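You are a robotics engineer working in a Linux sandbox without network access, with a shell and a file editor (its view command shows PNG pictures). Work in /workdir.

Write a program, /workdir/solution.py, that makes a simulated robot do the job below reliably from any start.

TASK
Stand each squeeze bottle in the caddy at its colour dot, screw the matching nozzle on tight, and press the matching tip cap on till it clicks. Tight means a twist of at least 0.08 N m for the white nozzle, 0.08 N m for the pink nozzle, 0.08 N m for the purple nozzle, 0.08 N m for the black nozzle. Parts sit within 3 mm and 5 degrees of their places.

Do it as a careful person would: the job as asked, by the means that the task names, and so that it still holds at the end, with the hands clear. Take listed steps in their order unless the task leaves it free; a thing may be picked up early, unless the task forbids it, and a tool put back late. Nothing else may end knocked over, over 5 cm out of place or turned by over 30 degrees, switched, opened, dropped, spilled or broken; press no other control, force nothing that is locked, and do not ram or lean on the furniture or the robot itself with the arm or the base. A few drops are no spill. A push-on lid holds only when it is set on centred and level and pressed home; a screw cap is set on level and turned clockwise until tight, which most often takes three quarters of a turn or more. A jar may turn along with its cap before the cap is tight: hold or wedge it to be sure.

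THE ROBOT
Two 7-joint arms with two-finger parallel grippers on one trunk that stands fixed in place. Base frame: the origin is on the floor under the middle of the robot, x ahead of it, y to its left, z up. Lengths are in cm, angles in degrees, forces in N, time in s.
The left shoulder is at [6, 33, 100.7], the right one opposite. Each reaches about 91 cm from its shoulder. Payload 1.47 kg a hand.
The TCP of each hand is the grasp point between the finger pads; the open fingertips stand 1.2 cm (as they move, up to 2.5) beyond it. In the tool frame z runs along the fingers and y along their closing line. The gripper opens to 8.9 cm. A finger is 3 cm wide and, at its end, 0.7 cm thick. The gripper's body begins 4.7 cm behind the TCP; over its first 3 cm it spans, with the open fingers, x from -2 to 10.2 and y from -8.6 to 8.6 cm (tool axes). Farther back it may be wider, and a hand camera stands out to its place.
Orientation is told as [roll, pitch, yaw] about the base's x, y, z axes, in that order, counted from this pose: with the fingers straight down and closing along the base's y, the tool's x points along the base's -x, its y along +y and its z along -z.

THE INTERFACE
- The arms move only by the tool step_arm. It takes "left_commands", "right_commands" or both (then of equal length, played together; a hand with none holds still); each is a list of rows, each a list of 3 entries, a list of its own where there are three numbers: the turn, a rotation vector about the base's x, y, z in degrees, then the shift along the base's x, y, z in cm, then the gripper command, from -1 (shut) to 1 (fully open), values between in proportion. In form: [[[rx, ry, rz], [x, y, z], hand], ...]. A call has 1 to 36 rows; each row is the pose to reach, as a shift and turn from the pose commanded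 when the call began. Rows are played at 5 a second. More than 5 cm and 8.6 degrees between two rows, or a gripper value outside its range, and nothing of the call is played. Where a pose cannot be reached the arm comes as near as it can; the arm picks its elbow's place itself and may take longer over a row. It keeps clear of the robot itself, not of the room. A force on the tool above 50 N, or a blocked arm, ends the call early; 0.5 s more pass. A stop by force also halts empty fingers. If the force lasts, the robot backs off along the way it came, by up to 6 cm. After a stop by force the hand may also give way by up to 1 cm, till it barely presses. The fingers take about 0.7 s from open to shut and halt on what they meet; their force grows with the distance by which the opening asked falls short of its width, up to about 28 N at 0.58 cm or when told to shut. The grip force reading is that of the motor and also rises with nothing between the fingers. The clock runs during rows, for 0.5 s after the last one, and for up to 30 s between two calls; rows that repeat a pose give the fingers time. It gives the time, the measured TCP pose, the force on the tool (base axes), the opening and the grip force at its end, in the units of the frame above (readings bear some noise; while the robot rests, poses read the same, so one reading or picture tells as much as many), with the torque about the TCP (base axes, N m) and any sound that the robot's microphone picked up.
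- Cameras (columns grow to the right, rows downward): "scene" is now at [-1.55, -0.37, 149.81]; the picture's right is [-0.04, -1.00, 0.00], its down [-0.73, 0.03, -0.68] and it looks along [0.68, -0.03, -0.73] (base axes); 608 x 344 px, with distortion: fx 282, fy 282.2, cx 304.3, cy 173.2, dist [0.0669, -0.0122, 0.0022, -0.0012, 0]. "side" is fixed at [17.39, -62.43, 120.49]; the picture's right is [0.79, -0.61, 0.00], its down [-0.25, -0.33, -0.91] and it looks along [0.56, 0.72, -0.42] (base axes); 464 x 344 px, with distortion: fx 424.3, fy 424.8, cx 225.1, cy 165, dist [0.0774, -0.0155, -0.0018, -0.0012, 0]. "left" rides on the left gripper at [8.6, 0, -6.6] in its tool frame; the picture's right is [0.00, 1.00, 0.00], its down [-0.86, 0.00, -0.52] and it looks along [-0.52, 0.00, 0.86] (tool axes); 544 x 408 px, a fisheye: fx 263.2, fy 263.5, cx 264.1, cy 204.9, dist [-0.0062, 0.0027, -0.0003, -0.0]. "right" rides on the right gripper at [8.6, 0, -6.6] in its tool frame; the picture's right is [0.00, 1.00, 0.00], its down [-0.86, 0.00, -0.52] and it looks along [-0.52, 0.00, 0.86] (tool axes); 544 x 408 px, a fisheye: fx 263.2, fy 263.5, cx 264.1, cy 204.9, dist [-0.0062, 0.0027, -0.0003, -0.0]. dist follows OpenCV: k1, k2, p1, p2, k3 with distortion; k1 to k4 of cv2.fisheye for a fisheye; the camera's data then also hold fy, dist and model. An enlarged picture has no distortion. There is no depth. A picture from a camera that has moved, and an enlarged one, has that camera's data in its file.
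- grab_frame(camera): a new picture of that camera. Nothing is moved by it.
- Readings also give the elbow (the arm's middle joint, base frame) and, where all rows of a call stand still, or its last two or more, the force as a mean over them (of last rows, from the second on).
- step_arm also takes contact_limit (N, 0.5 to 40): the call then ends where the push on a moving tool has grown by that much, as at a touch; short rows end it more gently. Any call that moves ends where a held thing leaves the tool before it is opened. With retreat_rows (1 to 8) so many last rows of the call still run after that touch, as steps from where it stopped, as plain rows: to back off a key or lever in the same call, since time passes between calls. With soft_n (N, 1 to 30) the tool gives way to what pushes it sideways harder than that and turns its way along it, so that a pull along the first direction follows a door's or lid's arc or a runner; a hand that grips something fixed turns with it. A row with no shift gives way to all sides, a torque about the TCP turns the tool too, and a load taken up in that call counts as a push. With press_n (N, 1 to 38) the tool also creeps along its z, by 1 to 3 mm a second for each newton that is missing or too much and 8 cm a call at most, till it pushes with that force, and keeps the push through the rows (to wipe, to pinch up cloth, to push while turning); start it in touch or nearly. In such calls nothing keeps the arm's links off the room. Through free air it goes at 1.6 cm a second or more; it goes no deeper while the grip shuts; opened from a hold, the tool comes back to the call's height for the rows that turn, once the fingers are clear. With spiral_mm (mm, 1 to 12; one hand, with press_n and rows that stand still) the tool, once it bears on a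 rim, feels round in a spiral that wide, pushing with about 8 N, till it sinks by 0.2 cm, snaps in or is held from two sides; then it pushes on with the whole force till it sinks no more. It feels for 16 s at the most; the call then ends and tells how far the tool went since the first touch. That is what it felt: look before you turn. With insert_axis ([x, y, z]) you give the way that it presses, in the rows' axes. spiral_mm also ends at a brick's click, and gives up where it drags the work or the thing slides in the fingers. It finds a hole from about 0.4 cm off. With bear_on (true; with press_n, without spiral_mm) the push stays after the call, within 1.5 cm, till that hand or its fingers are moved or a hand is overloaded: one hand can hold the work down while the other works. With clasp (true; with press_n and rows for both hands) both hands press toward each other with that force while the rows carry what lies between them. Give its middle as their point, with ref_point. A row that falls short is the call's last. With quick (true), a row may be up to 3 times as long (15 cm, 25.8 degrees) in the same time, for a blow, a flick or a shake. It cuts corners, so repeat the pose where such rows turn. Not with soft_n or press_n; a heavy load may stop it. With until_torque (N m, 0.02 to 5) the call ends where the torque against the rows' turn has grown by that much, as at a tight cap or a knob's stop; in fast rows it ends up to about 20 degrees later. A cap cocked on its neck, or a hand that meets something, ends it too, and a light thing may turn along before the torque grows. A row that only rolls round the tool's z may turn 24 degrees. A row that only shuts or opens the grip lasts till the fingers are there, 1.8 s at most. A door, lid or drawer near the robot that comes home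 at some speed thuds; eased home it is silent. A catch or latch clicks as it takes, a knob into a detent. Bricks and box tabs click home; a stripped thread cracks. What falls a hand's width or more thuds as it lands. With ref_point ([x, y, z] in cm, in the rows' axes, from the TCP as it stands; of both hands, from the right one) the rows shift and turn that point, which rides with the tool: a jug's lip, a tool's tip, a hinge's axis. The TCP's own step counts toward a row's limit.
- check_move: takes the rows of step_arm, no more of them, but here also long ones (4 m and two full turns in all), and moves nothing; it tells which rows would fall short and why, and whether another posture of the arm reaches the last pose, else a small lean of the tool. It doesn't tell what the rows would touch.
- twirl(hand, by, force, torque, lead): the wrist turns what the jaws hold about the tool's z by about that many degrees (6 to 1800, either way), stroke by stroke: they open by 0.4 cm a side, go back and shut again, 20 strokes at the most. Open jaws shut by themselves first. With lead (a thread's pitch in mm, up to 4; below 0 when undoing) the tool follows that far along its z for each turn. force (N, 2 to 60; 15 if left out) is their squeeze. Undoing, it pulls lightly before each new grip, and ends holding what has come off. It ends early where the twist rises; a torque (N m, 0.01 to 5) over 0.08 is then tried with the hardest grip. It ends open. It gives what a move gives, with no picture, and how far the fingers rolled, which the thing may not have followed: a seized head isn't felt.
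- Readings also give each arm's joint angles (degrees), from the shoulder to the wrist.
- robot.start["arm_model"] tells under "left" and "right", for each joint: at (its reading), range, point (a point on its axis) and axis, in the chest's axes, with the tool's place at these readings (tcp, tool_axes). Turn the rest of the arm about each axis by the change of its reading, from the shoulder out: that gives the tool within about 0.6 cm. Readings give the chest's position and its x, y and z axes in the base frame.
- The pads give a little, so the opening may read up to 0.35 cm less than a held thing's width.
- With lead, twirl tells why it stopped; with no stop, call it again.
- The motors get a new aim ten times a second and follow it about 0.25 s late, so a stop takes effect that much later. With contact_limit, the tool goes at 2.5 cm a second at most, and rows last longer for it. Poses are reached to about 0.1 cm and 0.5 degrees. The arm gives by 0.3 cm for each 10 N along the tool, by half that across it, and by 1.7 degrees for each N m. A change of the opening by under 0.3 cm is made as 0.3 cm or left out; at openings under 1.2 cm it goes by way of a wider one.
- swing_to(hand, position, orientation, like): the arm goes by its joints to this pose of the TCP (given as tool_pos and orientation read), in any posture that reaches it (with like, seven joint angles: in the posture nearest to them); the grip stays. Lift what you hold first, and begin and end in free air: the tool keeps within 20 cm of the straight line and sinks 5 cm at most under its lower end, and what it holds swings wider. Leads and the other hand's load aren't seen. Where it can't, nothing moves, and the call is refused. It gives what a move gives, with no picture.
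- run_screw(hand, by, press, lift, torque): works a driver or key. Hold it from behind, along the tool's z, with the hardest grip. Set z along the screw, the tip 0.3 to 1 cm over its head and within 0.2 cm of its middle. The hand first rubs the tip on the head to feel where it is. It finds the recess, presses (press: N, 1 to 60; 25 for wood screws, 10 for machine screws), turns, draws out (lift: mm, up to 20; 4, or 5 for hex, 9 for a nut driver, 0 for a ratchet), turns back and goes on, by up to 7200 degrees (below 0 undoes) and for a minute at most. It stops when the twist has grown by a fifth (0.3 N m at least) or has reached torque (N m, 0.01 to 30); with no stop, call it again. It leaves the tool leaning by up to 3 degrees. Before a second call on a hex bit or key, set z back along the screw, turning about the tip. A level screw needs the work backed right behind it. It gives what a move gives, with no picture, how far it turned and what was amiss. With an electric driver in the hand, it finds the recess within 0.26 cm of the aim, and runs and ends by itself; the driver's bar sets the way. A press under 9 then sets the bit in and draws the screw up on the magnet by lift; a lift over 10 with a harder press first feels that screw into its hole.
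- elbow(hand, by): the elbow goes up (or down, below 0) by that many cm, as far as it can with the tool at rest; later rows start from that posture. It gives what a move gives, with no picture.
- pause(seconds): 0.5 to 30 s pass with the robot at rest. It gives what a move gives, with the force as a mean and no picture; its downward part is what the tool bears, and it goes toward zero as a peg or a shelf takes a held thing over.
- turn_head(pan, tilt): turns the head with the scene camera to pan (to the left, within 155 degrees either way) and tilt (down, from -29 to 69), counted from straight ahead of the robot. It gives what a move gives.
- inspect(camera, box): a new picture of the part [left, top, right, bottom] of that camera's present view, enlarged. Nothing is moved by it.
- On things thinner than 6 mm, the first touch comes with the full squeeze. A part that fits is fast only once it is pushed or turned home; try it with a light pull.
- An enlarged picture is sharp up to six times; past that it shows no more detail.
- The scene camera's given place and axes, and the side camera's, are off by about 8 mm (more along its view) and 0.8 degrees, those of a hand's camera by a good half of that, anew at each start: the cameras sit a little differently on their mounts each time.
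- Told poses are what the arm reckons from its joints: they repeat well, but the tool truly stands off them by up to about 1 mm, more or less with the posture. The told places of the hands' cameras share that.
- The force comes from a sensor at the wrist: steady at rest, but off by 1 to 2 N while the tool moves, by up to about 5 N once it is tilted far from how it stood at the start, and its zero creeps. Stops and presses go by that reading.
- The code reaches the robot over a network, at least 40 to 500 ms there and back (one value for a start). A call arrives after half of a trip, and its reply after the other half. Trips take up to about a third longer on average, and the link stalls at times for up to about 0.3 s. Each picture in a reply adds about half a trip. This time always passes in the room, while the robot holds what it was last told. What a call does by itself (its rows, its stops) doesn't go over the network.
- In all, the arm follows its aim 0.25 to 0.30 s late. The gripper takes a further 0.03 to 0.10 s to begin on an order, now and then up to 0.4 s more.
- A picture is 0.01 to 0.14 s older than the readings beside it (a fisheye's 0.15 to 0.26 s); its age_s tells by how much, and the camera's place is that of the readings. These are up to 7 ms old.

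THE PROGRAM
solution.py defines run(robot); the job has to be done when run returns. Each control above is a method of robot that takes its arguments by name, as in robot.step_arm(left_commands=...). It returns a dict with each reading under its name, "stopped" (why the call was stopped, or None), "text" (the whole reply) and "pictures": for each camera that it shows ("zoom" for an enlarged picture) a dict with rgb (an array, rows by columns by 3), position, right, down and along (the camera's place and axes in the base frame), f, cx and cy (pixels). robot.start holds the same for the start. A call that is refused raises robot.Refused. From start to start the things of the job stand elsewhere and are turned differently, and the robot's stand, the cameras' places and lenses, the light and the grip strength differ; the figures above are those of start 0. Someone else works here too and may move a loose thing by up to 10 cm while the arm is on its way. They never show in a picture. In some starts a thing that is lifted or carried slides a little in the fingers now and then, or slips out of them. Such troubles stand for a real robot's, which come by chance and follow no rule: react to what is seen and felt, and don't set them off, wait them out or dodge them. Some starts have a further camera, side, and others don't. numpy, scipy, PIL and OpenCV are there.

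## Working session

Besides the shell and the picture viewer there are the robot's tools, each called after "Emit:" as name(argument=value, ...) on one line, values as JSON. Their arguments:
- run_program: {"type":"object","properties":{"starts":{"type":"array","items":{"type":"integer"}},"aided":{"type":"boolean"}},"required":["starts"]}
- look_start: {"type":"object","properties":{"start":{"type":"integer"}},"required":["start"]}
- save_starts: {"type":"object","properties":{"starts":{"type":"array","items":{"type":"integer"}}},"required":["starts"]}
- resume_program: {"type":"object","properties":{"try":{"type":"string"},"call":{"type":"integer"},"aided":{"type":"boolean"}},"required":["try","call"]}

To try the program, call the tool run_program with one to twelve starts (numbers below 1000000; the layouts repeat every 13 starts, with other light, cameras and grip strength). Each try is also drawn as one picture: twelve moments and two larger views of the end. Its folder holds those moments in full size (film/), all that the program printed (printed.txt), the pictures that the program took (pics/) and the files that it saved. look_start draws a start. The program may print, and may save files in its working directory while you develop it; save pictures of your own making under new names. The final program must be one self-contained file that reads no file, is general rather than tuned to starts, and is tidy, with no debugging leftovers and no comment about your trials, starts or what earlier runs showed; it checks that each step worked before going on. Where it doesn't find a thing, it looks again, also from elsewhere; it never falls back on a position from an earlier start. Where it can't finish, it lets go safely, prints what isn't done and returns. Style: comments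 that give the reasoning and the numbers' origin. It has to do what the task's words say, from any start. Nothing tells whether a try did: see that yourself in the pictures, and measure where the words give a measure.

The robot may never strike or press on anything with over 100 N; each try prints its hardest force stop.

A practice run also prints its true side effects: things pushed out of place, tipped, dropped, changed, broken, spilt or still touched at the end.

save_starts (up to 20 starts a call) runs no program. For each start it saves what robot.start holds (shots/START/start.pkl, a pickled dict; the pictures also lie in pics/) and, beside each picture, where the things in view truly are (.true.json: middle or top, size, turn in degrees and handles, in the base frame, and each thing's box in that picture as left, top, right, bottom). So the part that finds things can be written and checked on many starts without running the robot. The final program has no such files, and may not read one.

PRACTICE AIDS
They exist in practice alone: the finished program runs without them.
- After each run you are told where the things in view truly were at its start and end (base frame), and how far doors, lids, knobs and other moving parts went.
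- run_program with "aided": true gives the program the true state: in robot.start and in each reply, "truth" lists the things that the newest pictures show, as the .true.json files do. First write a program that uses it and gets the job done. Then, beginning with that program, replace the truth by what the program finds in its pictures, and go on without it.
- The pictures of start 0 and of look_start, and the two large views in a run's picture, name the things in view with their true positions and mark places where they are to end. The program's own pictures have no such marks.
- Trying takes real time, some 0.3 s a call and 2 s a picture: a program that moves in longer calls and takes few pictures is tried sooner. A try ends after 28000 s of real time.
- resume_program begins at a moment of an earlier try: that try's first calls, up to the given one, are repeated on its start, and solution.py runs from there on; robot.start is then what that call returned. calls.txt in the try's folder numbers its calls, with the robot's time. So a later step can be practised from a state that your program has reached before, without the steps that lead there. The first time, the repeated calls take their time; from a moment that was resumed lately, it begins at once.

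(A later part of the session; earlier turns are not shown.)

```bash
cd /workdir && cat src/g_hand.py src/a_geom.py src/c_fit.py
```

```text
# ---------------------------------------------------------------- an arm with its hand and camera

# The hand camera as it is meant to be mounted: its right, down and along axes and its place, in the tool frame.
MOUNT = pose(np.array([[0, 1, 0], [-0.8557, 0, -0.5174], [-0.5174, 0, 0.8557]]).T, [8.6, 0, -6.6])
# Openings, and the boxes of the camera's picture that show the fingers at them.
FINGER_BOXES = {FULL_OPEN: [(80, 235, 200, 355), (335, 235, 455, 355)], 5.0: [(165, 215, 365, 355)], 1.5: [(204, 215, 324, 335)]}
# Two overlapping boxes of the picture that show the whole table from over its front, at 10 pixels to the centimetre.
SURVEY_BOXES = [(74, 10, 289, 242), (239, 10, 454, 242)]


class Arm:
    def __init__(self, robot, hand):
        self.robot, self.hand = robot, hand
        self.kin = Kinematics(robot.start, hand)
        self.lens = robot.start["pictures"][hand]
        self.mount = None           # the camera's true pose in the tool frame
        self.opening = FULL_OPEN    # as ordered
        self.held = None            # the kind of part in the jaws, and its pose in the tool frame
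        self.read(robot.start)

    def read(self, reply, aim=None):
        def get(name):
            return np.array(reply[f"{self.hand}_{name}"])

        self.T = pose(Rotation.from_euler("xyz", get("orientation"), degrees=True).as_matrix() @ DOWN, get("tool_pos"))
        self.q, self.width, self.torque = get("joint angles"), float(get("grip_width")), get("wrist_torque")
        self.force = get("mean force" if f"{self.hand}_mean force" in reply else "contact_force")
        self.stopped, self.text = reply["stopped"], reply["text"]
        # Rows count from the pose last ordered. A stop resets that; else the arm ends within a millimetre of it, by
        # chance on either side, so only a little of the difference is taken up.
        self.aim = self.T if aim is None or self.stopped else between(aim, self.T, 0.25)
        if self.held is not None and self.width < 1.5 * self.held[0].radius:
            kind, self.held = self.held[0], None
            raise Trouble(f"the {kind.name} is no longer between the fingers")

    def play(self, poses, **options):
        rows = [[rotvec(T[:3, :3] @ self.aim[:3, :3].T).tolist(), (T[:3, 3] - self.aim[:3, 3]).tolist(), self.opening / FULL_OPEN * 2 - 1]
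                for T in poses]
        try:
            self.read(self.robot.step_arm(**{f"{self.hand}_commands": rows}, **options), poses[-1])
        except self.robot.Refused as refusal:
            raise Trouble(f"the {self.hand} arm refuses a move: {refusal}") from None
        if self.stopped is not None and (not options or "blocked" in self.stopped):
            raise Trouble(f"the {self.hand} arm was stopped: {self.stopped}")

    def jaws(self, opening):
        self.opening = opening
        self.play([self.aim])

    def line(self, T, step=1.5, **options):
        """A straight move. It ends with two rows at rest, since a picture is up to 0.26 s older than its readings."""
        shift, turn = apart(self.aim, T)
        n = min(34, max(1, math.ceil(max(shift / step, turn / 6))))
        self.play([between(self.aim, T, min(1, i / n)) for i in range(1, n + 3)], **options)

    def reach(self, T):
        for _ in range(3):
            self.line(T)
            shift, turn = apart(self.T, T)
            if shift < 0.2 and turn < 1:
                return
        if shift > 0.4 or turn > 2.5:
            raise Trouble(f"the {self.hand} hand stays {shift:.1f} cm and {turn:.0f} degrees short of its aim")

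    def touches(self, T, step):
        """Go toward T, but stop at a touch; 3.5 N is just over what the force reading is off by in motion."""
        self.line(T, step, contact_limit=3.5)
        return self.stopped is not None

    def lands(self, T):
        """Go down to T, and tell whether the way was clear. A touch in the last 0.3 cm is only the surface under the fingertips."""
        return not self.touches(T, 0.4) or self.T[2, 3] - T[2, 3] < 0.3

    def swing(self, q, splits=2):
        T = self.kin.tool_pose(q)
        with warnings.catch_warnings():
            warnings.simplefilter("ignore")         # a level tool has many equal sets of angles; any will do
            angles = Rotation.from_matrix(T[:3, :3] @ DOWN).as_euler("xyz", degrees=True)
        try:
            self.read(self.robot.swing_to(hand=self.hand, position=T[:3, 3].tolist(), orientation=angles.tolist(), like=q.tolist()), T)
        except self.robot.Refused:
            if not splits:
                raise Trouble(f"the {self.hand} arm refuses a swing") from None
            self.swing((self.q + q) / 2, splits - 1)
            self.swing(q, splits - 1)
        if self.stopped is not None:
            raise Trouble(f"the {self.hand} arm was stopped on its way")

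    def screens(self):
        return [(self.T, finger_shape(self.width) + knuckles(self.width))]

    def zoom(self, box, camera):
        return View(self.robot.inspect(camera=self.hand, box=[int(b) for b in box])["pictures"]["zoom"], camera)

    def look(self, point, radius):
        """An enlarged picture of what lies within `radius` of the point. A box under 92 pixels shows no more detail."""
        camera, lens = self.T @ self.mount, self.lens
        x, y, z = apply(np.linalg.inv(camera), point)
        middle = [lens["cx"], lens["cy"]] + lens["f"] * math.atan2(math.hypot(x, y), z) * unit(np.array([x, y]))
        half = np.clip(lens["f"] * math.atan2(radius, math.hypot(x, y, z)), 46, 190)
        middle = middle.clip(half, np.array(lens["rgb"].shape[1::-1]) - half)
        return self.zoom([*(middle - half), *(middle + half)], camera)

    def calibrate(self):
        """The camera sits up to 1 cm off its told place; find it from how it sees the fingers at three openings."""
        views = []
        for opening, boxes in FINGER_BOXES.items():
            self.jaws(opening)
            self.line(self.aim)
            views += [(self.zoom(box, MOUNT), self.width) for box in boxes]
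        best = (0.55, None)         # the true place scores over 0.7; a finger's other edges can mislead to about 0.4
        for guess in np.vstack([np.zeros(3), np.eye(3), -np.eye(3)]):
            T = pose(np.eye(3), 0.7 * guess)
            for shift, turn in ((0.9, 0), (0.4, 1.2), (0.1, 0.5)):
                sights = [(view, finger_shape(w), [(T, [cuboid((-2, 2), (-8, 8), (-9, tip_reach(w) - 3.05))])]) for view, w in views]
                T, score = fit(T, sights, np.eye(3) * shift, np.eye(3) * turn if turn else ())
            best = max(best, (score, T), key=lambda result: result[0])
            if best[0] > 0.7:
                break
        if best[1] is None:
            raise Trouble(f"the {self.hand} camera does not show the fingers clearly")
        self.mount = np.linalg.inv(best[1]) @ MOUNT

    def grip(self, kind, T):
        """Shut the jaws on the part at T. The pads bring it to the middle, and square to themselves."""
        grip, opening = pinched(kind, self.T, T), self.opening
        self.jaws(0)
        if abs(self.width - 2 * kind.radius) > 0.25:
            width = self.width
            self.jaws(opening)
            raise Trouble(f"the jaws shut to {width:.2f} cm, which is not a {kind.name}'s width")
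        self.held = kind, grip

    def release(self):
        if self.held is not None:
            width, self.held = 2 * self.held[0].radius, None
            self.jaws(width + 0.8)

    def review_grip(self):
        """See how the part sits between the pads, where it may have slid or swung. Returns how far it has moved."""
        kind, grip = self.held
        T, (x, y, z) = self.T @ grip, self.T[:3, :3].T
        view = self.look(apply(T, kind.middle), 0.6 * kind.length + 1)
        T, _ = fit(T, [(view, kind.shape, self.screens())], [x * 0.6, z * 0.6], [y * 12], UP * GRIP_AT[kind][0])
        self.held = kind, np.linalg.inv(self.T) @ T
        return apart(grip, self.held[1])

    def twist(self, point):
        """The torque on the tool about the upright through that point."""
        return self.torque[2] + np.cross(self.T[:3, 3] - point, self.force)[2] / 100


import collections
import itertools
import math
import warnings

import cv2
import numpy as np
from scipy import ndimage, sparse, spatial, stats
from scipy.spatial.transform import Rotation

UP = np.array([0.0, 0.0, 1.0])
DOWN = np.diag([-1.0, 1.0, -1.0])       # the tool's axes at orientation [0, 0, 0]


class Trouble(Exception):
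    """A step did not work; the caller looks again and decides what comes next."""


# ---------------------------------------------------------------- poses (cm, degrees)

def unit(v):
    return v / np.linalg.norm(v, axis=-1, keepdims=True)


def rot(v):
    return Rotation.from_rotvec(np.radians(np.asarray(v, float))).as_matrix()


def rotvec(R):
    return np.degrees(Rotation.from_matrix(R).as_rotvec())


def pose(R, p):
    T = np.eye(4)
    T[:3, :3], T[:3, 3] = R, p
    return T


def apply(T, points):
    return np.asarray(points, float) @ T[:3, :3].T + T[:3, 3]


def shifted(T, d):
    return pose(T[:3, :3], T[:3, 3] + d)


def turned(T, v, about):
    R = rot(v)
    return pose(R @ T[:3, :3], R @ (T[:3, 3] - about) + about)


def between(A, B, s):
    v = rotvec(B[:3, :3] @ A[:3, :3].T)
    return pose(rot(v * s) @ A[:3, :3], A[:3, 3] + (B[:3, 3] - A[:3, 3]) * s)


def apart(A, B):
    """How far two poses differ: centimetres and degrees."""
    return math.dist(A[:3, 3], B[:3, 3]), np.linalg.norm(rotvec(A[:3, :3] @ B[:3, :3].T))


def heading(az):
    return np.array([math.cos(math.radians(az)), math.sin(math.radians(az)), 0.0])


def azimuth(v):
    return math.degrees(math.atan2(v[1], v[0]))


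def wrap(angle, period=360.0):
    return (angle + period / 2) % period - period / 2


def tool_axes(az, lean):
    """Fingers closing level, the camera toward azimuth az, the fingers leaning that way from straight down."""
    return rot([0, 0, az]) @ rot([0, -lean, 0]) @ np.diag([1.0, -1.0, -1.0])


def spin(axis, degrees):
    """Rotation matrices about the y (1) or z (2) axis for an array of angles."""
    a = np.radians(degrees)
    i, j = (2, 0) if axis == 1 else (0, 1)
    R = np.zeros(np.shape(a) + (3, 3))
    R[..., axis, axis] = 1
    R[..., i, i] = R[..., j, j] = np.cos(a)
    R[..., j, i], R[..., i, j] = np.sin(a), -np.sin(a)
    return R


# ---------------------------------------------------------------- fitting shapes to pictures

class View:
    """An enlarged, hence undistorted, picture with its camera's pose (axes: right, down, along)."""

    def __init__(self, picture, camera):
        self.rgb = picture["rgb"].astype(np.float32)
        self.smooth = cv2.GaussianBlur(self.rgb, (0, 0), 0.9)
        self.f, self.centre = picture["f"], np.array([picture["cx"], picture["cy"]])
        self.camera = camera

    @property
    def eye(self):
        return self.camera[:3, 3]

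    def project(self, points):
        p = (np.asarray(points) - self.eye) @ self.camera[:3, :3]
        return self.centre + self.f * p[..., :2] / np.maximum(p[..., 2:], 0.5)

    def locate(self, uv, z):
        """The point at height z that is seen at this pixel."""
        ray = self.camera[:3, :3] @ np.r_[(uv - self.centre) / self.f, 1]
        return self.eye + ray * (z - self.eye[2]) / ray[2]

    def shows(self, uv, border=3):
        return np.all((uv > border) & (uv < np.array(self.rgb.shape[1::-1]) - 1 - border), axis=-1)

    def scale(self, point):
        """Pixels to the centimetre at that point."""
        return self.f / ((point - self.eye) @ self.camera[:3, 2])


def sample(image, uv):
    return cv2.remap(image, uv.astype(np.float32), None, cv2.INTER_LINEAR, borderMode=cv2.BORDER_REPLICATE)


class Piece:
    """A convex piece of a thing. A flat one stands for a rim or a mark, and hides nothing."""

    def __init__(self, points):
        self.points = np.array(points, float)
        flat = np.ptp(self.points, axis=0).min() < 1e-6
        self.planes = None if flat else np.unique(spatial.ConvexHull(self.points).equations.round(4), axis=0)

    def hides(self, eye, points):
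        if self.planes is None:
            return np.zeros(len(points), bool)
        normals, offsets = self.planes[:, :3].T, self.planes[:, 3] + 0.012      # shrunk, so as not to hide its own rims
        a, b = eye @ normals + offsets, points @ normals + offsets
        t = a / (a - b + 1e-12)
        return np.where(a > b, t, 0).max(1).clip(0) < np.where(a > b, 1, t).min(1).clip(max=1)


def lathe(*rings, at=(0, 0)):
    """A turned piece from its (radius, height) rings."""
    return Piece([np.r_[at, z] + r * heading(a) for r, z in rings for a in range(0, 360, 10)])


def cuboid(xs, ys, zs):
    return Piece(list(itertools.product(xs, ys, zs)))


def outline(view, T, shape, screens=()):
    """Points, in the shape's own frame, on the visible outlines of its pieces, and their outward normals in the
    picture. `screens` are (pose, shape) pairs that may stand in the way."""
    points, normals = [], []
    step = np.ptp(view.project(apply(T, np.vstack([p.points for p in shape]))), axis=0).max().clip(70, 500) / 70
    for piece in shape:
        uv = view.project(apply(T, piece.points))
        loop = cv2.convexHull(uv.astype(np.float32), returnPoints=False)[:, 0]
        sides = uv[np.roll(loop, -1)] - uv[loop]
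        ends = np.r_[0, np.cumsum(np.linalg.norm(sides, axis=1))]
        s = np.arange(step / 2, ends[-1], step)
        i = np.searchsorted(ends, s) - 1
        share = ((s - ends[i]) / (ends[i + 1] - ends[i]))[:, None]
        points.append((1 - share) * piece.points[loop[i]] + share * piece.points[np.roll(loop, -1)[i]])
        normals.append(unit(sides[i])[:, ::-1] * [1, -1])
    points, normals = np.vstack(points), np.vstack(normals)
    world = apply(T, points)
    seen = view.shows(view.project(world))
    for at, pieces in [(T, shape), *screens]:
        back = np.linalg.inv(at)
        eye, there = apply(back, view.eye), apply(back, world)
        for piece in pieces:
            seen[seen] = ~piece.hides(eye, there[seen])
    return points[seen], normals[seen]


def edges_across(view, uv, normals, reach):
    """Along each normal, at whole pixels from -reach to reach: how clear an edge lies there (0 to 1), and exactly where."""
    t = np.arange(-reach - 2, reach + 3)
    line = uv[:, None] + t[:, None] * normals[:, None]
    beside = normals[:, None, ::-1] * [1.5, -1.5]
    left, middle, right = (sample(view.smooth, line + k * beside) for k in (-1, 0, 1))
    mean = (left + middle + right) / 3
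    across = np.linalg.norm(mean[:, 2:] - mean[:, :-2], axis=-1) / 2
    slant = np.linalg.norm(right - left, axis=-1)[:, 2:-2] / 3
    a, b, c = across[:, :-2], across[:, 1:-1], across[:, 2:]
    # Contrast counts against the brightness there, since edges on dark things are fainter.
    strength = (b - slant).clip(0) / (1.2 + mean[:, 2:-2].mean(-1) / 50)
    clear = np.where((b > a) & (b >= c), strength ** 2 / (1 + strength ** 2), 0)
    return clear, t[2:-2] + (0.5 * (c - a) / (2 * b - a - c + 1e-6)).clip(-0.5, 0.5)


def fit(T, sights, shifts, turns=(), pivot=(0, 0, 0)):
    """Move a shape from pose T till its outline lies on edges. `sights` are (view, shape, screens). It may move by
    about each of the `shifts` (vectors, cm) and `turns` (rotation vectors, degrees, about the shape's point `pivot`)
    either way. Returns the pose, and how much of the outline lies on an edge (0 to 1)."""
    ways = np.array([np.r_[s, 0, 0, 0] for s in shifts] + [np.r_[0, 0, 0, r] for r in turns], float)
    n, pivot = len(ways), apply(T, pivot)
    trials = np.random.default_rng(0).uniform(-1, 1, (min(4000, 14 ** n), n))

    def moved(x):
        return shifted(turned(T, x @ ways[:, 3:], pivot), x @ ways[:, :3])

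    def measure(x, spread):
        """How far each outline point moves along its normal with each freedom (pixels), and the edges near it."""
        now, parts = moved(x), []
        for view, shape, screens in sights:
            points, normals = outline(view, now, shape, screens)
            if len(points):
                uv = view.project(apply(now, points))
                J = [np.sum((view.project(apply(moved(x + d), points)) - uv) * normals, 1) * 100 for d in np.eye(n) / 100]
                parts.append((view, uv, normals, np.array(J).T))
        if sum(len(p[1]) for p in parts) < 20:
            return None
        J = np.vstack([p[3] for p in parts])
        reach = int(min(150, spread * np.abs(J).sum(1).max())) + 5
        clear, where = zip(*(edges_across(*p[:3], reach) for p in parts))
        return J, reach, np.vstack(clear), np.vstack(where)

    x = np.zeros(n)
    # First a vote among many poses in a shrinking range, which stray edges cannot lead off ...
    for spread in (1.0, 0.5, 0.25, 0.1):
        found = measure(x, spread)
        if found is None:
            return T, 0.0
        J, reach, clear, _ = found
        slack = max(1.2, spread * np.linalg.norm(J, axis=1).mean() * len(trials) ** (-1 / n))
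        t = np.arange(-int(2 * slack) - 1, int(2 * slack) + 2)
        near = np.max([np.roll(clear, k, 1) * math.exp(-0.5 * (k / slack) ** 2) for k in t], axis=0)
        steps = np.vstack([np.zeros(n), trials * spread])
        cells = np.rint(steps @ J.T + reach).astype(int).clip(0, 2 * reach)
        votes = near[np.arange(len(J)), cells].mean(1) - 0.03 * np.sum((x + steps) ** 2, 1)
        x = x + steps[votes.argmax()]
    # ... then least squares on the nearest edges.
    for slack in (2.5, 1.8, 1.3, 1.3):
        found = measure(x, 0)
        if found is None:
            return T, 0.0
        J, _, clear, where = found
        weights = clear * np.exp(-0.5 * (where / slack) ** 2)
        weight, miss = weights.max(1), where[np.arange(len(J)), weights.argmax(1)]
        x = x + np.linalg.solve((J.T * weight) @ J + 20 * np.eye(n), J.T @ (weight * miss) - 20 * x)
    return moved(x), weight.mean()
```

```bash
cd /workdir && cat src/x_log.py mk.sh inj.py; cat inject.txt; ls runs | tail -5
```

```text
# ================= dev layer (never in the final file)
import pickle, time, sys, os, copy, traceback
np.set_printoptions(precision=2,suppress=True,linewidth=200)
EV=[]; LOG=open('log.txt','w'); TR={}; N=[0]; T0=time.time(); LIMIT=[int(x) for x in open('/workdir/limit.txt').read().split()]
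def log(*a): print(f'{N[0]:4d}',*a,file=LOG,flush=True)
_print=print
def print(*a,**k):
    if 'file' not in k: log('>>>',*a)
    _print(*a,**k)
def tkey(t): return (t['centre'],t['yaw'],t['tilt'],t['foot_top_z'])
class Proxy:
    def __init__(s,r): s.r=r; s.Refused=r.Refused; s.start=r.start; s.note(r.start)
    def note(s,r):
        for t in r.get('truth') or []:
            if any(k in t['name'] for k in ('squeeze','nozzle','tip cap','caddy')): TR[t['name']]=t
    def __getattr__(s,name):
        def call(**k):
            N[0]+=1
            if N[0]>LIMIT[0] or time.time()-T0>LIMIT[1]: raise SystemError('dev limit')
            try: r=getattr(s.r,name)(**k)
            except s.Refused as e: log(name,'REFUSED',str(e)[:200]); raise
            s.note(r); s.last=r; h=k.get('hand') or k.get('camera') or ('left' if 'left_commands' in k else 'right')
            EV.append(('call',N[0],name,{a:b for a,b in k.items() if 'commands' not in a},{a:b for a,b in r.items() if a not in('pictures',)}))
            extra=[l[:170] for l in r['text'].split('\n') if l and not l.startswith(('left_','right_','chest','head','t:','right joints','left joints','stops so','truth'))]
            if name!='inspect':
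                g=lambda n:np.array(r[f'{h}_{n}'])
                log(f"{r['t']:.0f}s",name[:2],h[0],len(k.get(h+'_commands',[])),g('tool_pos'),'w',g('grip_width'),'F',np.array(r.get(h+'_mean force',g('contact_force'))),'Mz',g('wrist_torque')[2],
                    ('dq %.0f'%np.abs(g('joint angles')-k['like']).max()) if 'like' in k else '',{a:b for a,b in k.items() if a in('contact_limit','until_torque')} or '',extra or '')
            return r
        return call
_zoom=Arm.zoom
def zoom(s,box,camera):
    v=_zoom(s,box,camera); v.n=N[0]; EV.append(('view',N[0],camera.copy(),s.T.copy(),s.width,s.hand,s.robot.last.get('truth'))); v.truth=s.robot.last.get('truth') or []
    return v
Arm.zoom=zoom
_fit=fit
def fit(T,sights,shifts,turns=(),pivot=(0,0,0)):
    R,sc=_fit(T,sights,shifts,turns,pivot); fr=sys._getframe(1); who=fr.f_code.co_name.replace('<listcomp>','close_look'); shape=sights[0][1]
    kind=next((k for k in (BOTTLE,NOZZLE,CAP) if k.shape is shape),None); nm=kind.name if kind else 'caddy' if shape is CADDY_MARKS else 'finger'
    if who!='recognise':
        EV.append(('fit',N[0],who,nm,T,R,sc,[(v.n,[(a,[p.points for p in ps]) for a,ps in scr]) for v,_,scr in sights],np.array(shifts),np.array(turns),pivot))
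        log('   fit',who,nm,'%.2f'%sc,'moved %.2f %.1f'%apart(T,R),terr(sights[-1][0],kind,R) if nm!='finger' else '')
    return R,sc
def terr(v,kind,T):
    mid=apply(T,kind.middle) if kind else T[:3,3]+UP*1.6
    ts=[t for t in v.truth if (kind.name if kind else 'caddy') in t['name']]
    if not ts: return ''
    t=min(ts,key=lambda t:math.dist(t['centre'],mid)); tilt=math.degrees(math.acos(np.clip(T[2,2],-1,1)))
    return f"{t['name']} err {mid-t['centre']} tilt {tilt:.1f}/{t['tilt']} yaw {wrap(azimuth(T[:3,0] if tilt<45 else T[:3,2])-t['yaw'],90):.1f}"
_rec=recognise
def recognise(view,mask,kind,colour,spot,screens=()):
    sc,T=_rec(view,mask,kind,colour,spot,screens); EV.append(('rec',view.n,kind.name,spot,sc,T,colour)); log('   rec',view.n,colour,kind.name,spot,'%.2f'%sc,terr(view,kind,T) if T is not None else '')
    return sc,T
_mos=mosaic
def mosaic(views):
    v,s=_mos(views); v.n=-views[-1].n; v.truth=views[0].truth+views[1].truth; EV.append(('mosaic',views[-1].n)); return v,s
KINDS={k.name:k for k in (BOTTLE,NOZZLE,CAP)}
def state(j):
    sc=j.scene
    return dict(n=N[0],start=j.start0,arm=j.arm.hand,arms={h:(a.mount,a.opening,a.held and (a.held[0].name,a.held[1])) for h,a in j.arms.items()},wood=j.wood,
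        job=copy.deepcopy({k:getattr(j,k) for k in('tight','parked','turned','troubles','in_doubt')}),other=np.packbits(sc.other),
        scene=copy.deepcopy({k:v for k,v in vars(sc).items() if k in('front','left','caddy','leaflet','pocket','litter')}),
        loose={(k.name,c):T for (k,c),T in sc.loose.items()},built={c:[(k.name,T) for k,T in p] for c,p in sc.built.items()})
def restore(sc,st):
    vars(sc).update(st['scene']); sc.built={c:[(KINDS[k],T) for k,T in p] for c,p in st['built'].items()}
    sc.loose={(KINDS[k],c):T for (k,c),T in st['loose'].items()}; sc.other=np.unpackbits(st['other']).reshape(MAP_CELLS)>0
def wrapm(name):
    f=getattr(Job,name)
    def g(j,*a,**k):
        if name in('survey','screw','pick','drag'): EV.append(('state',N[0],name,state(j)))
        log('==',name,*[getattr(x,'name',x) for x in a if isinstance(x,(str,Kind,int))]); t=time.time()
        try: return f(j,*a,**k)
        except Trouble: raise
        except Exception: log(traceback.format_exc()); raise
    setattr(Job,name,g)
for _n in ('survey','pick','drag','place','screw','put_down','park','audit'): wrapm(_n)
_init=Job.__init__
def init(j,robot):
    st=None
    if 'arm_model' not in robot.start:
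        tr,n=open('/workdir/resume.txt').read().split()[:2]
        st=[e[3] for e in pickle.load(open(f'/workdir/runs/{tr}/ev.pkl','rb')) if e[0]=='state' and e[1]==int(n)][0]
        robot.start={**st['start'],**robot.start,'pictures':st['start']['pictures']}; N[0]=st['n']
    _init(j,robot); j.start0={k:robot.start[k] for k in('arm_model','chest axes','chest position')}
    j.start0['pictures']={h:{**robot.start['pictures'][h],'rgb':np.broadcast_to(np.uint8(0),(408,544,1))} for h in('left','right')}
    if st:
        j.arm=j.arms[st['arm']]; j.wood=st['wood']; vars(j).update(st['job']); restore(j.scene,st)
        for h,(m,o,held) in st['arms'].items(): a=j.arms[h]; a.mount=m; a.opening=o; a.held=held and (KINDS[held[0]],held[1])
Job.__init__=init
_run=run
def run(robot):
    t=time.time()
    try: _run(Proxy(robot))
    finally:
        pickle.dump(EV,open('ev.pkl','wb')); print(f'{N[0]} calls, {time.time()-t:.0f}s real, cpu {time.process_time():.0f}s')

if len(LIMIT)>2:
    def work(j):
        for t in range(LIMIT[2]):
            j.troubles=t; j.scene.loose={}; n=N[0]
            try: j.survey()
            except Trouble as e: print('trouble',e); continue
            EV.append(('state',N[0],'end',state(j))); out=[]
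            for k,c in itertools.product((BOTTLE,NOZZLE,CAP),COLOURS):
                T=j.scene.loose.get((k,c)); t=TR.get(f"{c} {k.name.replace('bottle','squeeze bottle')}")
                if T is None: out.append(f'{c} {k.name} MISSING')
                elif t and (math.dist(apply(T,k.middle),t['centre'])>.6 or lies(T)!=(t['tilt']>45)): out.append(f"{c} {k.name} OFF {apply(T,k.middle)-t['centre']}")
            print(N[0]-n,'calls',out)
    Job.work=work; Job.park=lambda j,f=Job.park: f(j) if j.arm.hand=='left' else None

# fault injection: inject.txt = "P_bottle P_nozzle P_cap phases"
INJ=open('/workdir/inject.txt').read().split(); RNG=[None]; DONE=set(); ARMED=[None]
_place=Job.place
def place(j,kind,colour):
    if RNG[0] is None: RNG[0]=np.random.default_rng(int(abs(j.scene.caddy[0,3])*1e4))
    if INJ and (kind,colour) not in DONE and RNG[0].random()<float(INJ[kind.level]):
        ph=RNG[0].choice(list(INJ[3])); ARMED[0]=[{'b':2,'m':2,'n':2,'a':3,'e':3}[ph],{'b':RNG[0].uniform(0,.4),'m':RNG[0].uniform(.4,.75),'n':RNG[0].uniform(.75,1),'a':0,'e':1}[ph],ph]
    DONE.add((kind,colour))
    try: return _place(j,kind,colour)
    finally: ARMED[0]=None
Job.place=place
_reach=Arm.reach
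def reach(s,T):
    a=ARMED[0]
    if a:
        a[0]-=1
        if not a[0]:
            ARMED[0]=None; print(f'INJECT {a[2]} {a[1]:.2f}'); s.line(between(s.aim,T,a[1])); s.jaws(s.width+.6); s.line(s.aim); s.jaws(0)
    _reach(s,T)
Arm.reach=reach
#!/bin/sh
cd /workdir; cat src/[a-v]_*.py > solution.py
[ "$1" = dev ] && cat src/x_log.py >> solution.py
python -c "import solution" && wc -l solution.py
exec(open('ev.py').read())
import re
for d in sorted(glob.glob(f'runs/{sys.argv[1]}_start*')):
    run=d[5:]; load(run); L=open(d+'/log.txt').read().split('\n'); cur=None; inj=''
    for i,l in enumerate(L):
        if '== place' in l or '== pick' in l: cur=l.split('== ')[1].split(' ',1)[1].replace(' left','').replace(' right','')
        if 'INJECT' in l: inj=l.split('INJECT')[1]
        if 'no longer between' in l:
            n=int(l.split()[0]); k,c=cur.rsplit(' ',1); nm=f"{c} {k.replace('bottle','squeeze bottle')}"; t=cad=None
            for e in EV:
                if e[0]=='view' and e[1]>n:
                    t=next((x for x in e[6] or [] if x['name']==nm),None); cad=cad or next((x for x in e[6] or [] if 'caddy' in x['name']),None)
                    if t and cad: break
            if t and cad:
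                C=pose(rot(UP*cad['yaw']),[*cad['centre'][:2],74]); print(run,n,nm,inj or 'natural','in caddy frame',apply(np.linalg.inv(C),t['centre']).round(1),'tilt',t['tilt'],'yaw',round(wrap(t['yaw']-cad['yaw'])))
            else: print(run,n,nm,inj or 'natural','not seen')
            inj=''
0.3 0.5 0.7 mnnae
022_start11
022_start2
022_start4
022_start7
022_start9
```

```bash
cd /workdir && for r in 018 019 020 021; do python inj.py $r 2>&1 | tail -8; done; grep -h -B3 -A2 "no longer between" runs/021_start1*/log.txt | cut -c1-230
```

```text
018_start116 70 black squeeze bottle natural in caddy frame [ 9.1 -8.7  1.8] tilt 90 yaw 23
018_start116 140 white squeeze bottle natural in caddy frame [16.9 -2.   3.8] tilt 0 yaw -93
Traceback (most recent call last):
  File "/workdir/inj.py", line 4, in <module>
    run=d[5:]; load(run); L=open(d+'/log.txt').read().split('\n'); cur=None; inj=''
               ~~~~^^^^^
  File "<string>", line 3, in load
FileNotFoundError: [Errno 2] No such file or directory: '/workdir/runs/021_start141/ev.pkl'grep: runs/021_start1*/log.txt: No such file or directory
```

```bash
cd /workdir && cat ev.py; cat ed.py
```

```text
exec(open('/workdir/lib.py').read())
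def load(run):
    global EV,RUN,CALLS; RUN=run; EV=pickle.load(open(f'/workdir/runs/{run}/ev.pkl','rb')); CALLS={e[1]:e for e in EV if e[0]=='call'}; return EV
def state(n): return [e[3] for e in EV if e[0]=='state' and e[1]<=n][-1]
KINDS={k.name:k for k in (BOTTLE,NOZZLE,CAP)}
def scene_at(n):
    st=state(n); sc=Scene(); vars(sc).update(st['scene']); sc.built={c:[(KINDS[k],T) for k,T in p] for c,p in st['built'].items()}
    if 'loose' in st: sc.loose={(KINDS[k],c):T for (k,c),T in st['loose'].items()}; sc.other=np.unpackbits(st['other']).reshape(MAP_CELLS)>0
    return sc,{h:Kinematics(st['start'],h) for h in ('left','right')},st
def view(n):
    views=[e for e in EV if e[0]=='view']; k=[e[1] for e in views].index(n); e=views[k]
    f=sorted(glob.glob(f'/workdir/runs/{RUN}/pics/*_zoom.png'),key=lambda f:int(f.split('/')[-1].split('_')[0]))[k][:-4]
    p=json.load(open(f+'.json')); p['rgb']=np.array(Image.open(f+'.png').convert('RGB'))
    v=View(p,e[2]); v.T,v.width,v.hand,v.truth=e[3:7]; v.n=n; return v
def qs(n,h): return np.array(CALLS[n][4][h+'_joint angles'])
def fits(a=0,b=1e9): return [e for e in EV if e[0]=='fit' and a<=e[1]<=b]
SH={'caddy':CADDY_MARKS,**{k:v.shape for k,v in KINDS.items()}}
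def drawfit(e,s=1,gamma=.7):
    n,scr=e[7][-1]; return draw(view(n),[(e[5],SH[e[3]],[(a,[Piece(p) for p in ps]) for a,ps in scr])],s,gamma)

def surveys(): return [e[1] for e in EV if e[0]=='mosaic']
def redo(n):
    """scene just after the survey pictures ending at call n"""
    sc,kins,st=scene_at(n); a,b=view(n-1),view(n); v,shown=mosaic([a,b]); y=v.eye[1]; v.truth=a.truth+b.truth
    wood=np.median(v.smooth[(np.abs(MAP_X-63)<9)&(np.abs(MAP_Y-y)<12)],axis=0)
    sc.update(v,wood,~shown|covered(v,[(a.T,finger_shape(a.width)+knuckles(a.width))])); return sc,v,wood
def above(sc,v):
    im=(255*(v.rgb.clip(0,255)/255)**.8).astype(np.uint8).copy(); im[sc.blind]//=3
    for b in sc.litter:
        box=cv2.boxPoints(((b[0],b[1]),(2*b[3],2*b[4]),b[2])); cv2.polylines(im,[((box-MAP)/CELL)[:,::-1].round().astype(np.int32)],True,(255,0,0) if b[6]>78 else (0,160,0))
    for (k,c),T in sc.loose.items(): cv2.drawContours(im,cv2.findContours(silhouette(v,T,k.shape),0,1)[0],-1,(0,255,255))
    return im[::-1,::-1]
def maskim(sc,v):
    im=np.zeros_like(v.rgb,np.uint8); im[sc.foreign]=(90,90,0)
    for c,col in zip(COLOURS,((255,255,255),(255,80,160),(150,60,255),(0,140,255))): im[sc.masks[c]]=col
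    return im
def edit(f,*pairs):
    f='/workdir/'+f; s=open(f).read()
    for a,b in pairs:
        if isinstance(a,tuple):
            i=s.index(a[0]); j=s.index(a[1],i) if a[1] else len(s); s=s[:i]+b+s[j:]
        else:
            assert a in s,(f,a); s=s.replace(a,b)
    open(f,'w').write(s)
```

```bash
cd /workdir; ls runs/021_start141 | head; for s in 141 144 145 149 150; do echo "-- $s"; grep -h -E "trouble|NOT" runs/021_start$s/printed.txt | head -8; done; ls -d runs/*/ | tr '\n' ' ' | cut -c1-1500
```

```text
calls.txt
film
film.png
pics
printed.txt
solution.py
-- 141
trouble: the jaws shut to 0.00 cm, which is not a nozzle's width
trouble: the nozzle is no longer between the fingers
trouble: the tip cap is no longer between the fingers
-- 144
trouble: the nozzle is no longer between the fingers
trouble: the tip cap is no longer between the fingers
trouble: no white tip cap is in sight
trouble: no white tip cap is in sight
trouble: no white tip cap is in sight
trouble: no white tip cap is in sight
trouble: no white tip cap is in sight
trouble: no white tip cap is in sight
-- 145
trouble: the nozzle is no longer between the fingers
trouble: no black nozzle is within reach
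trouble: no black nozzle is within reach
trouble: no black nozzle is within reach
trouble: no black nozzle is within reach
trouble: the jaws shut to 0.00 cm, which is not a tip cap's width
trouble: no black nozzle is within reach
trouble: no black nozzle is within reach
-- 149
trouble: the bottle is no longer between the fingers
-- 150
trouble: the nozzle is no longer between the fingers
trouble: the jaws shut to 0.00 cm, which is not a tip cap's width
runs/002_start1/ runs/003_start0/ runs/004_start0/ runs/005_start0/ runs/006_start0/ runs/007_start0/ runs/008_start0/ runs/009_start0/ runs/010_start0/ runs/011_start0/ runs/012_start0/ runs/013_start0/ runs/013_start1/ runs/013_start2/ runs/013_start3/ runs/013_start4/ runs/013_start5/ runs/014_start0/ runs/014_start2/ runs/014_start3/ runs/015_start0/ runs/016_start1/ runs/016_start2/ runs/017_start100/ runs/017_start101/ runs/017_start102/ runs/017_start103/ runs/017_start104/ runs/017_start105/ runs/017_start106/ runs/017_start107/ runs/017_start108/ runs/017_start109/ runs/017_start110/ runs/017_start111/ runs/018_start112/ runs/018_start113/ runs/018_start114/ runs/018_start115/ runs/018_start116/ runs/018_start117/ runs/018_start118/ runs/018_start119/ runs/018_start120/ runs/018_start121/ runs/018_start122/ runs/018_start123/ runs/019_start114/ runs/019_start120/ runs/019_start121/ runs/019_start123/ runs/019_start124/ runs/019_start125/ runs/019_start126/ runs/019_start127/ runs/020_start128/ runs/020_start129/ runs/020_start130/ runs/020_start131/ runs/020_start132/ runs/020_start133/ runs/020_start134/ runs/020_start135/ runs/020_start136/ runs/020_start137/ runs/020_start139/ runs/020_start140/ runs/021_start141/ runs/021_start142/ runs/021_start143/ runs/021_start144/ runs/021_start145/ runs/021_start146/ runs/021_start147/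 runs/021_start148/ runs/021_start149/ runs/021_start150/ runs/021_start151/ runs/021_start152/ runs/022_start1/ runs/022_start11/ runs/022_s
```

```bash
cd /workdir && python inj.py 022; grep -h -B2 -A1 "no longer between" runs/01[78]_start*/log.txt runs/020_start*/log.txt | cut -c1-260 | head -60
```

```text
022_start1 52 black squeeze bottle natural in caddy frame [-17.2 -24.4   3.8] tilt 0 yaw 123
022_start1 116 white squeeze bottle natural in caddy frame [ 17.  -21.5   3.8] tilt 0 yaw -171
022_start1 208 pink squeeze bottle  a 0.00 in caddy frame [-3.1  0.9  4.6] tilt 0 yaw 90
022_start1 276 black nozzle  n 0.97 in caddy frame [ 20.6 -12.8   1.3] tilt 90 yaw 150
022_start1 311 pink nozzle  m 0.47 in caddy frame [ -1.7 -11.5   1. ] tilt 121 yaw 62
022_start1 351 white nozzle  a 0.00 in caddy frame [-9.   0.8  9.7] tilt 0 yaw 102
022_start1 956 purple tip cap  m 0.65 in caddy frame [ 3.9 -2.6  4. ] tilt 0 yaw -73
022_start11 167 black squeeze bottle  m 0.72 in caddy frame [9.  2.1 5. ] tilt 66 yaw -180
022_start11 296 purple nozzle  a 0.00 in caddy frame [3.  0.8 9.7] tilt 0 yaw -137
022_start2 109 black squeeze bottle  n 0.77 in caddy frame [8.8 4.7 4.8] tilt 105 yaw 27
022_start2 136 white squeeze bottle  m 0.74 in caddy frame [-9.1  2.2  5. ] tilt 69 yaw 0
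022_start2 170 pink squeeze bottle  n 0.95 in caddy frame [-3.   2.2  5. ] tilt 70 yaw -90
022_start4 148 white squeeze bottle  n 0.87 in caddy frame [-9.1  2.2  5. ] tilt 71 yaw -90
022_start4 181 black squeeze bottle  m 0.51 in caddy frame [13.7  6.1  1.8] tilt 90 yaw -33
022_start4 417 pink nozzle  a 0.00 in caddy frame [-3.   0.8  9.7] tilt 0 yaw -89
022_start7 222 white nozzle  n 0.97 in caddy frame [-8.6 -9.1  1.3] tilt 90 yaw -179
022_start7 253 purple nozzle  n 0.78 in caddy frame [ -6.7 -11.    1. ] tilt 120 yaw -162
022_start7 296 black nozzle  a 0.00 in caddy frame [9.  0.7 9.7] tilt 0 yaw -90
022_start9 421 pink nozzle  m 0.53 in caddy frame [-3.  -3.3  4.9] tilt 0 yaw -89
022_start9 455 purple nozzle  m 0.74 in caddy frame [  7.5 -13.3   1.3] tilt 90 yaw -127
022_start9 712 white tip cap  m 0.50 in caddy frame [-8.  -7.9  0.6] tilt 90 yaw 133
 294 == place nozzle black
 295 480s sw l 0 [63.43  7.13 80.65] w 0.0 F [-1.4 -2.  -0.4] Mz 0.02 dq 21  ['stopped (left hand): the held thing left the tool; the commanded pose is now the measured one']
 295 >>> trouble: the nozzle is no longer between the fingers
 295 == let_go
--
 516 829s sw r 0 [61.63  2.81 81.13] w 1.22 F [0.8 0.5 0.1] Mz -0.03 dq 1  
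 517 831s sw r 0 [62.48  3.46 81.93] w 0.0 F [0.8 0.5 0.1] Mz -0.03 dq 2  ['stopped (right hand): the held thing left the tool; the commanded pose is now the measured one']
 517 >>> trouble: the tip cap is no longer between the fingers
 517 == let_go
--
  87 123s st l 1 [74.61 24.19 83.22] w 5.07 F [-0.06  0.05  0.05] Mz -0.02   
  88 125s st l 5 [74.57 24.2  86.24] w 5.07 F [-0.03  0.01  0.19] Mz 0.0   
  88 >>> trouble: the bottle is no longer between the fingers
  88 == let_go
--
  82 == place bottle white
  83 129s sw r 0 [67.61  9.64 86.22] w 0.0 F [ 2.2 -1.1 -1.1] Mz 0.12 dq 7  ['stopped (right hand): the held thing left the tool; the commanded pose is now the measured one']
  83 >>> trouble: the bottle is no longer between the fingers
  83 == let_go
--
  69 == place bottle black
  70 104s sw r 0 [68.01  1.35 88.42] w 0.0 F [ 0.5 -0.2  0.2] Mz -0.03 dq 2  ['stopped (right hand): the held thing left the tool; the commanded pose is now the measured one']
  70 >>> trouble: the bottle is no longer between the fingers
  70 == survey
--
 139 207s st l 1 [ 73.81 -10.47  83.45] w 5.08 F [-0.26  0.36 -0.21] Mz -0.05   
 140 208s st l 4 [ 73.83 -10.5   86.25] w 5.08 F [-0.32  0.38  0.04] Mz -0.05   
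 140 >>> trouble: the bottle is no longer between the fingers
 140 == survey
```

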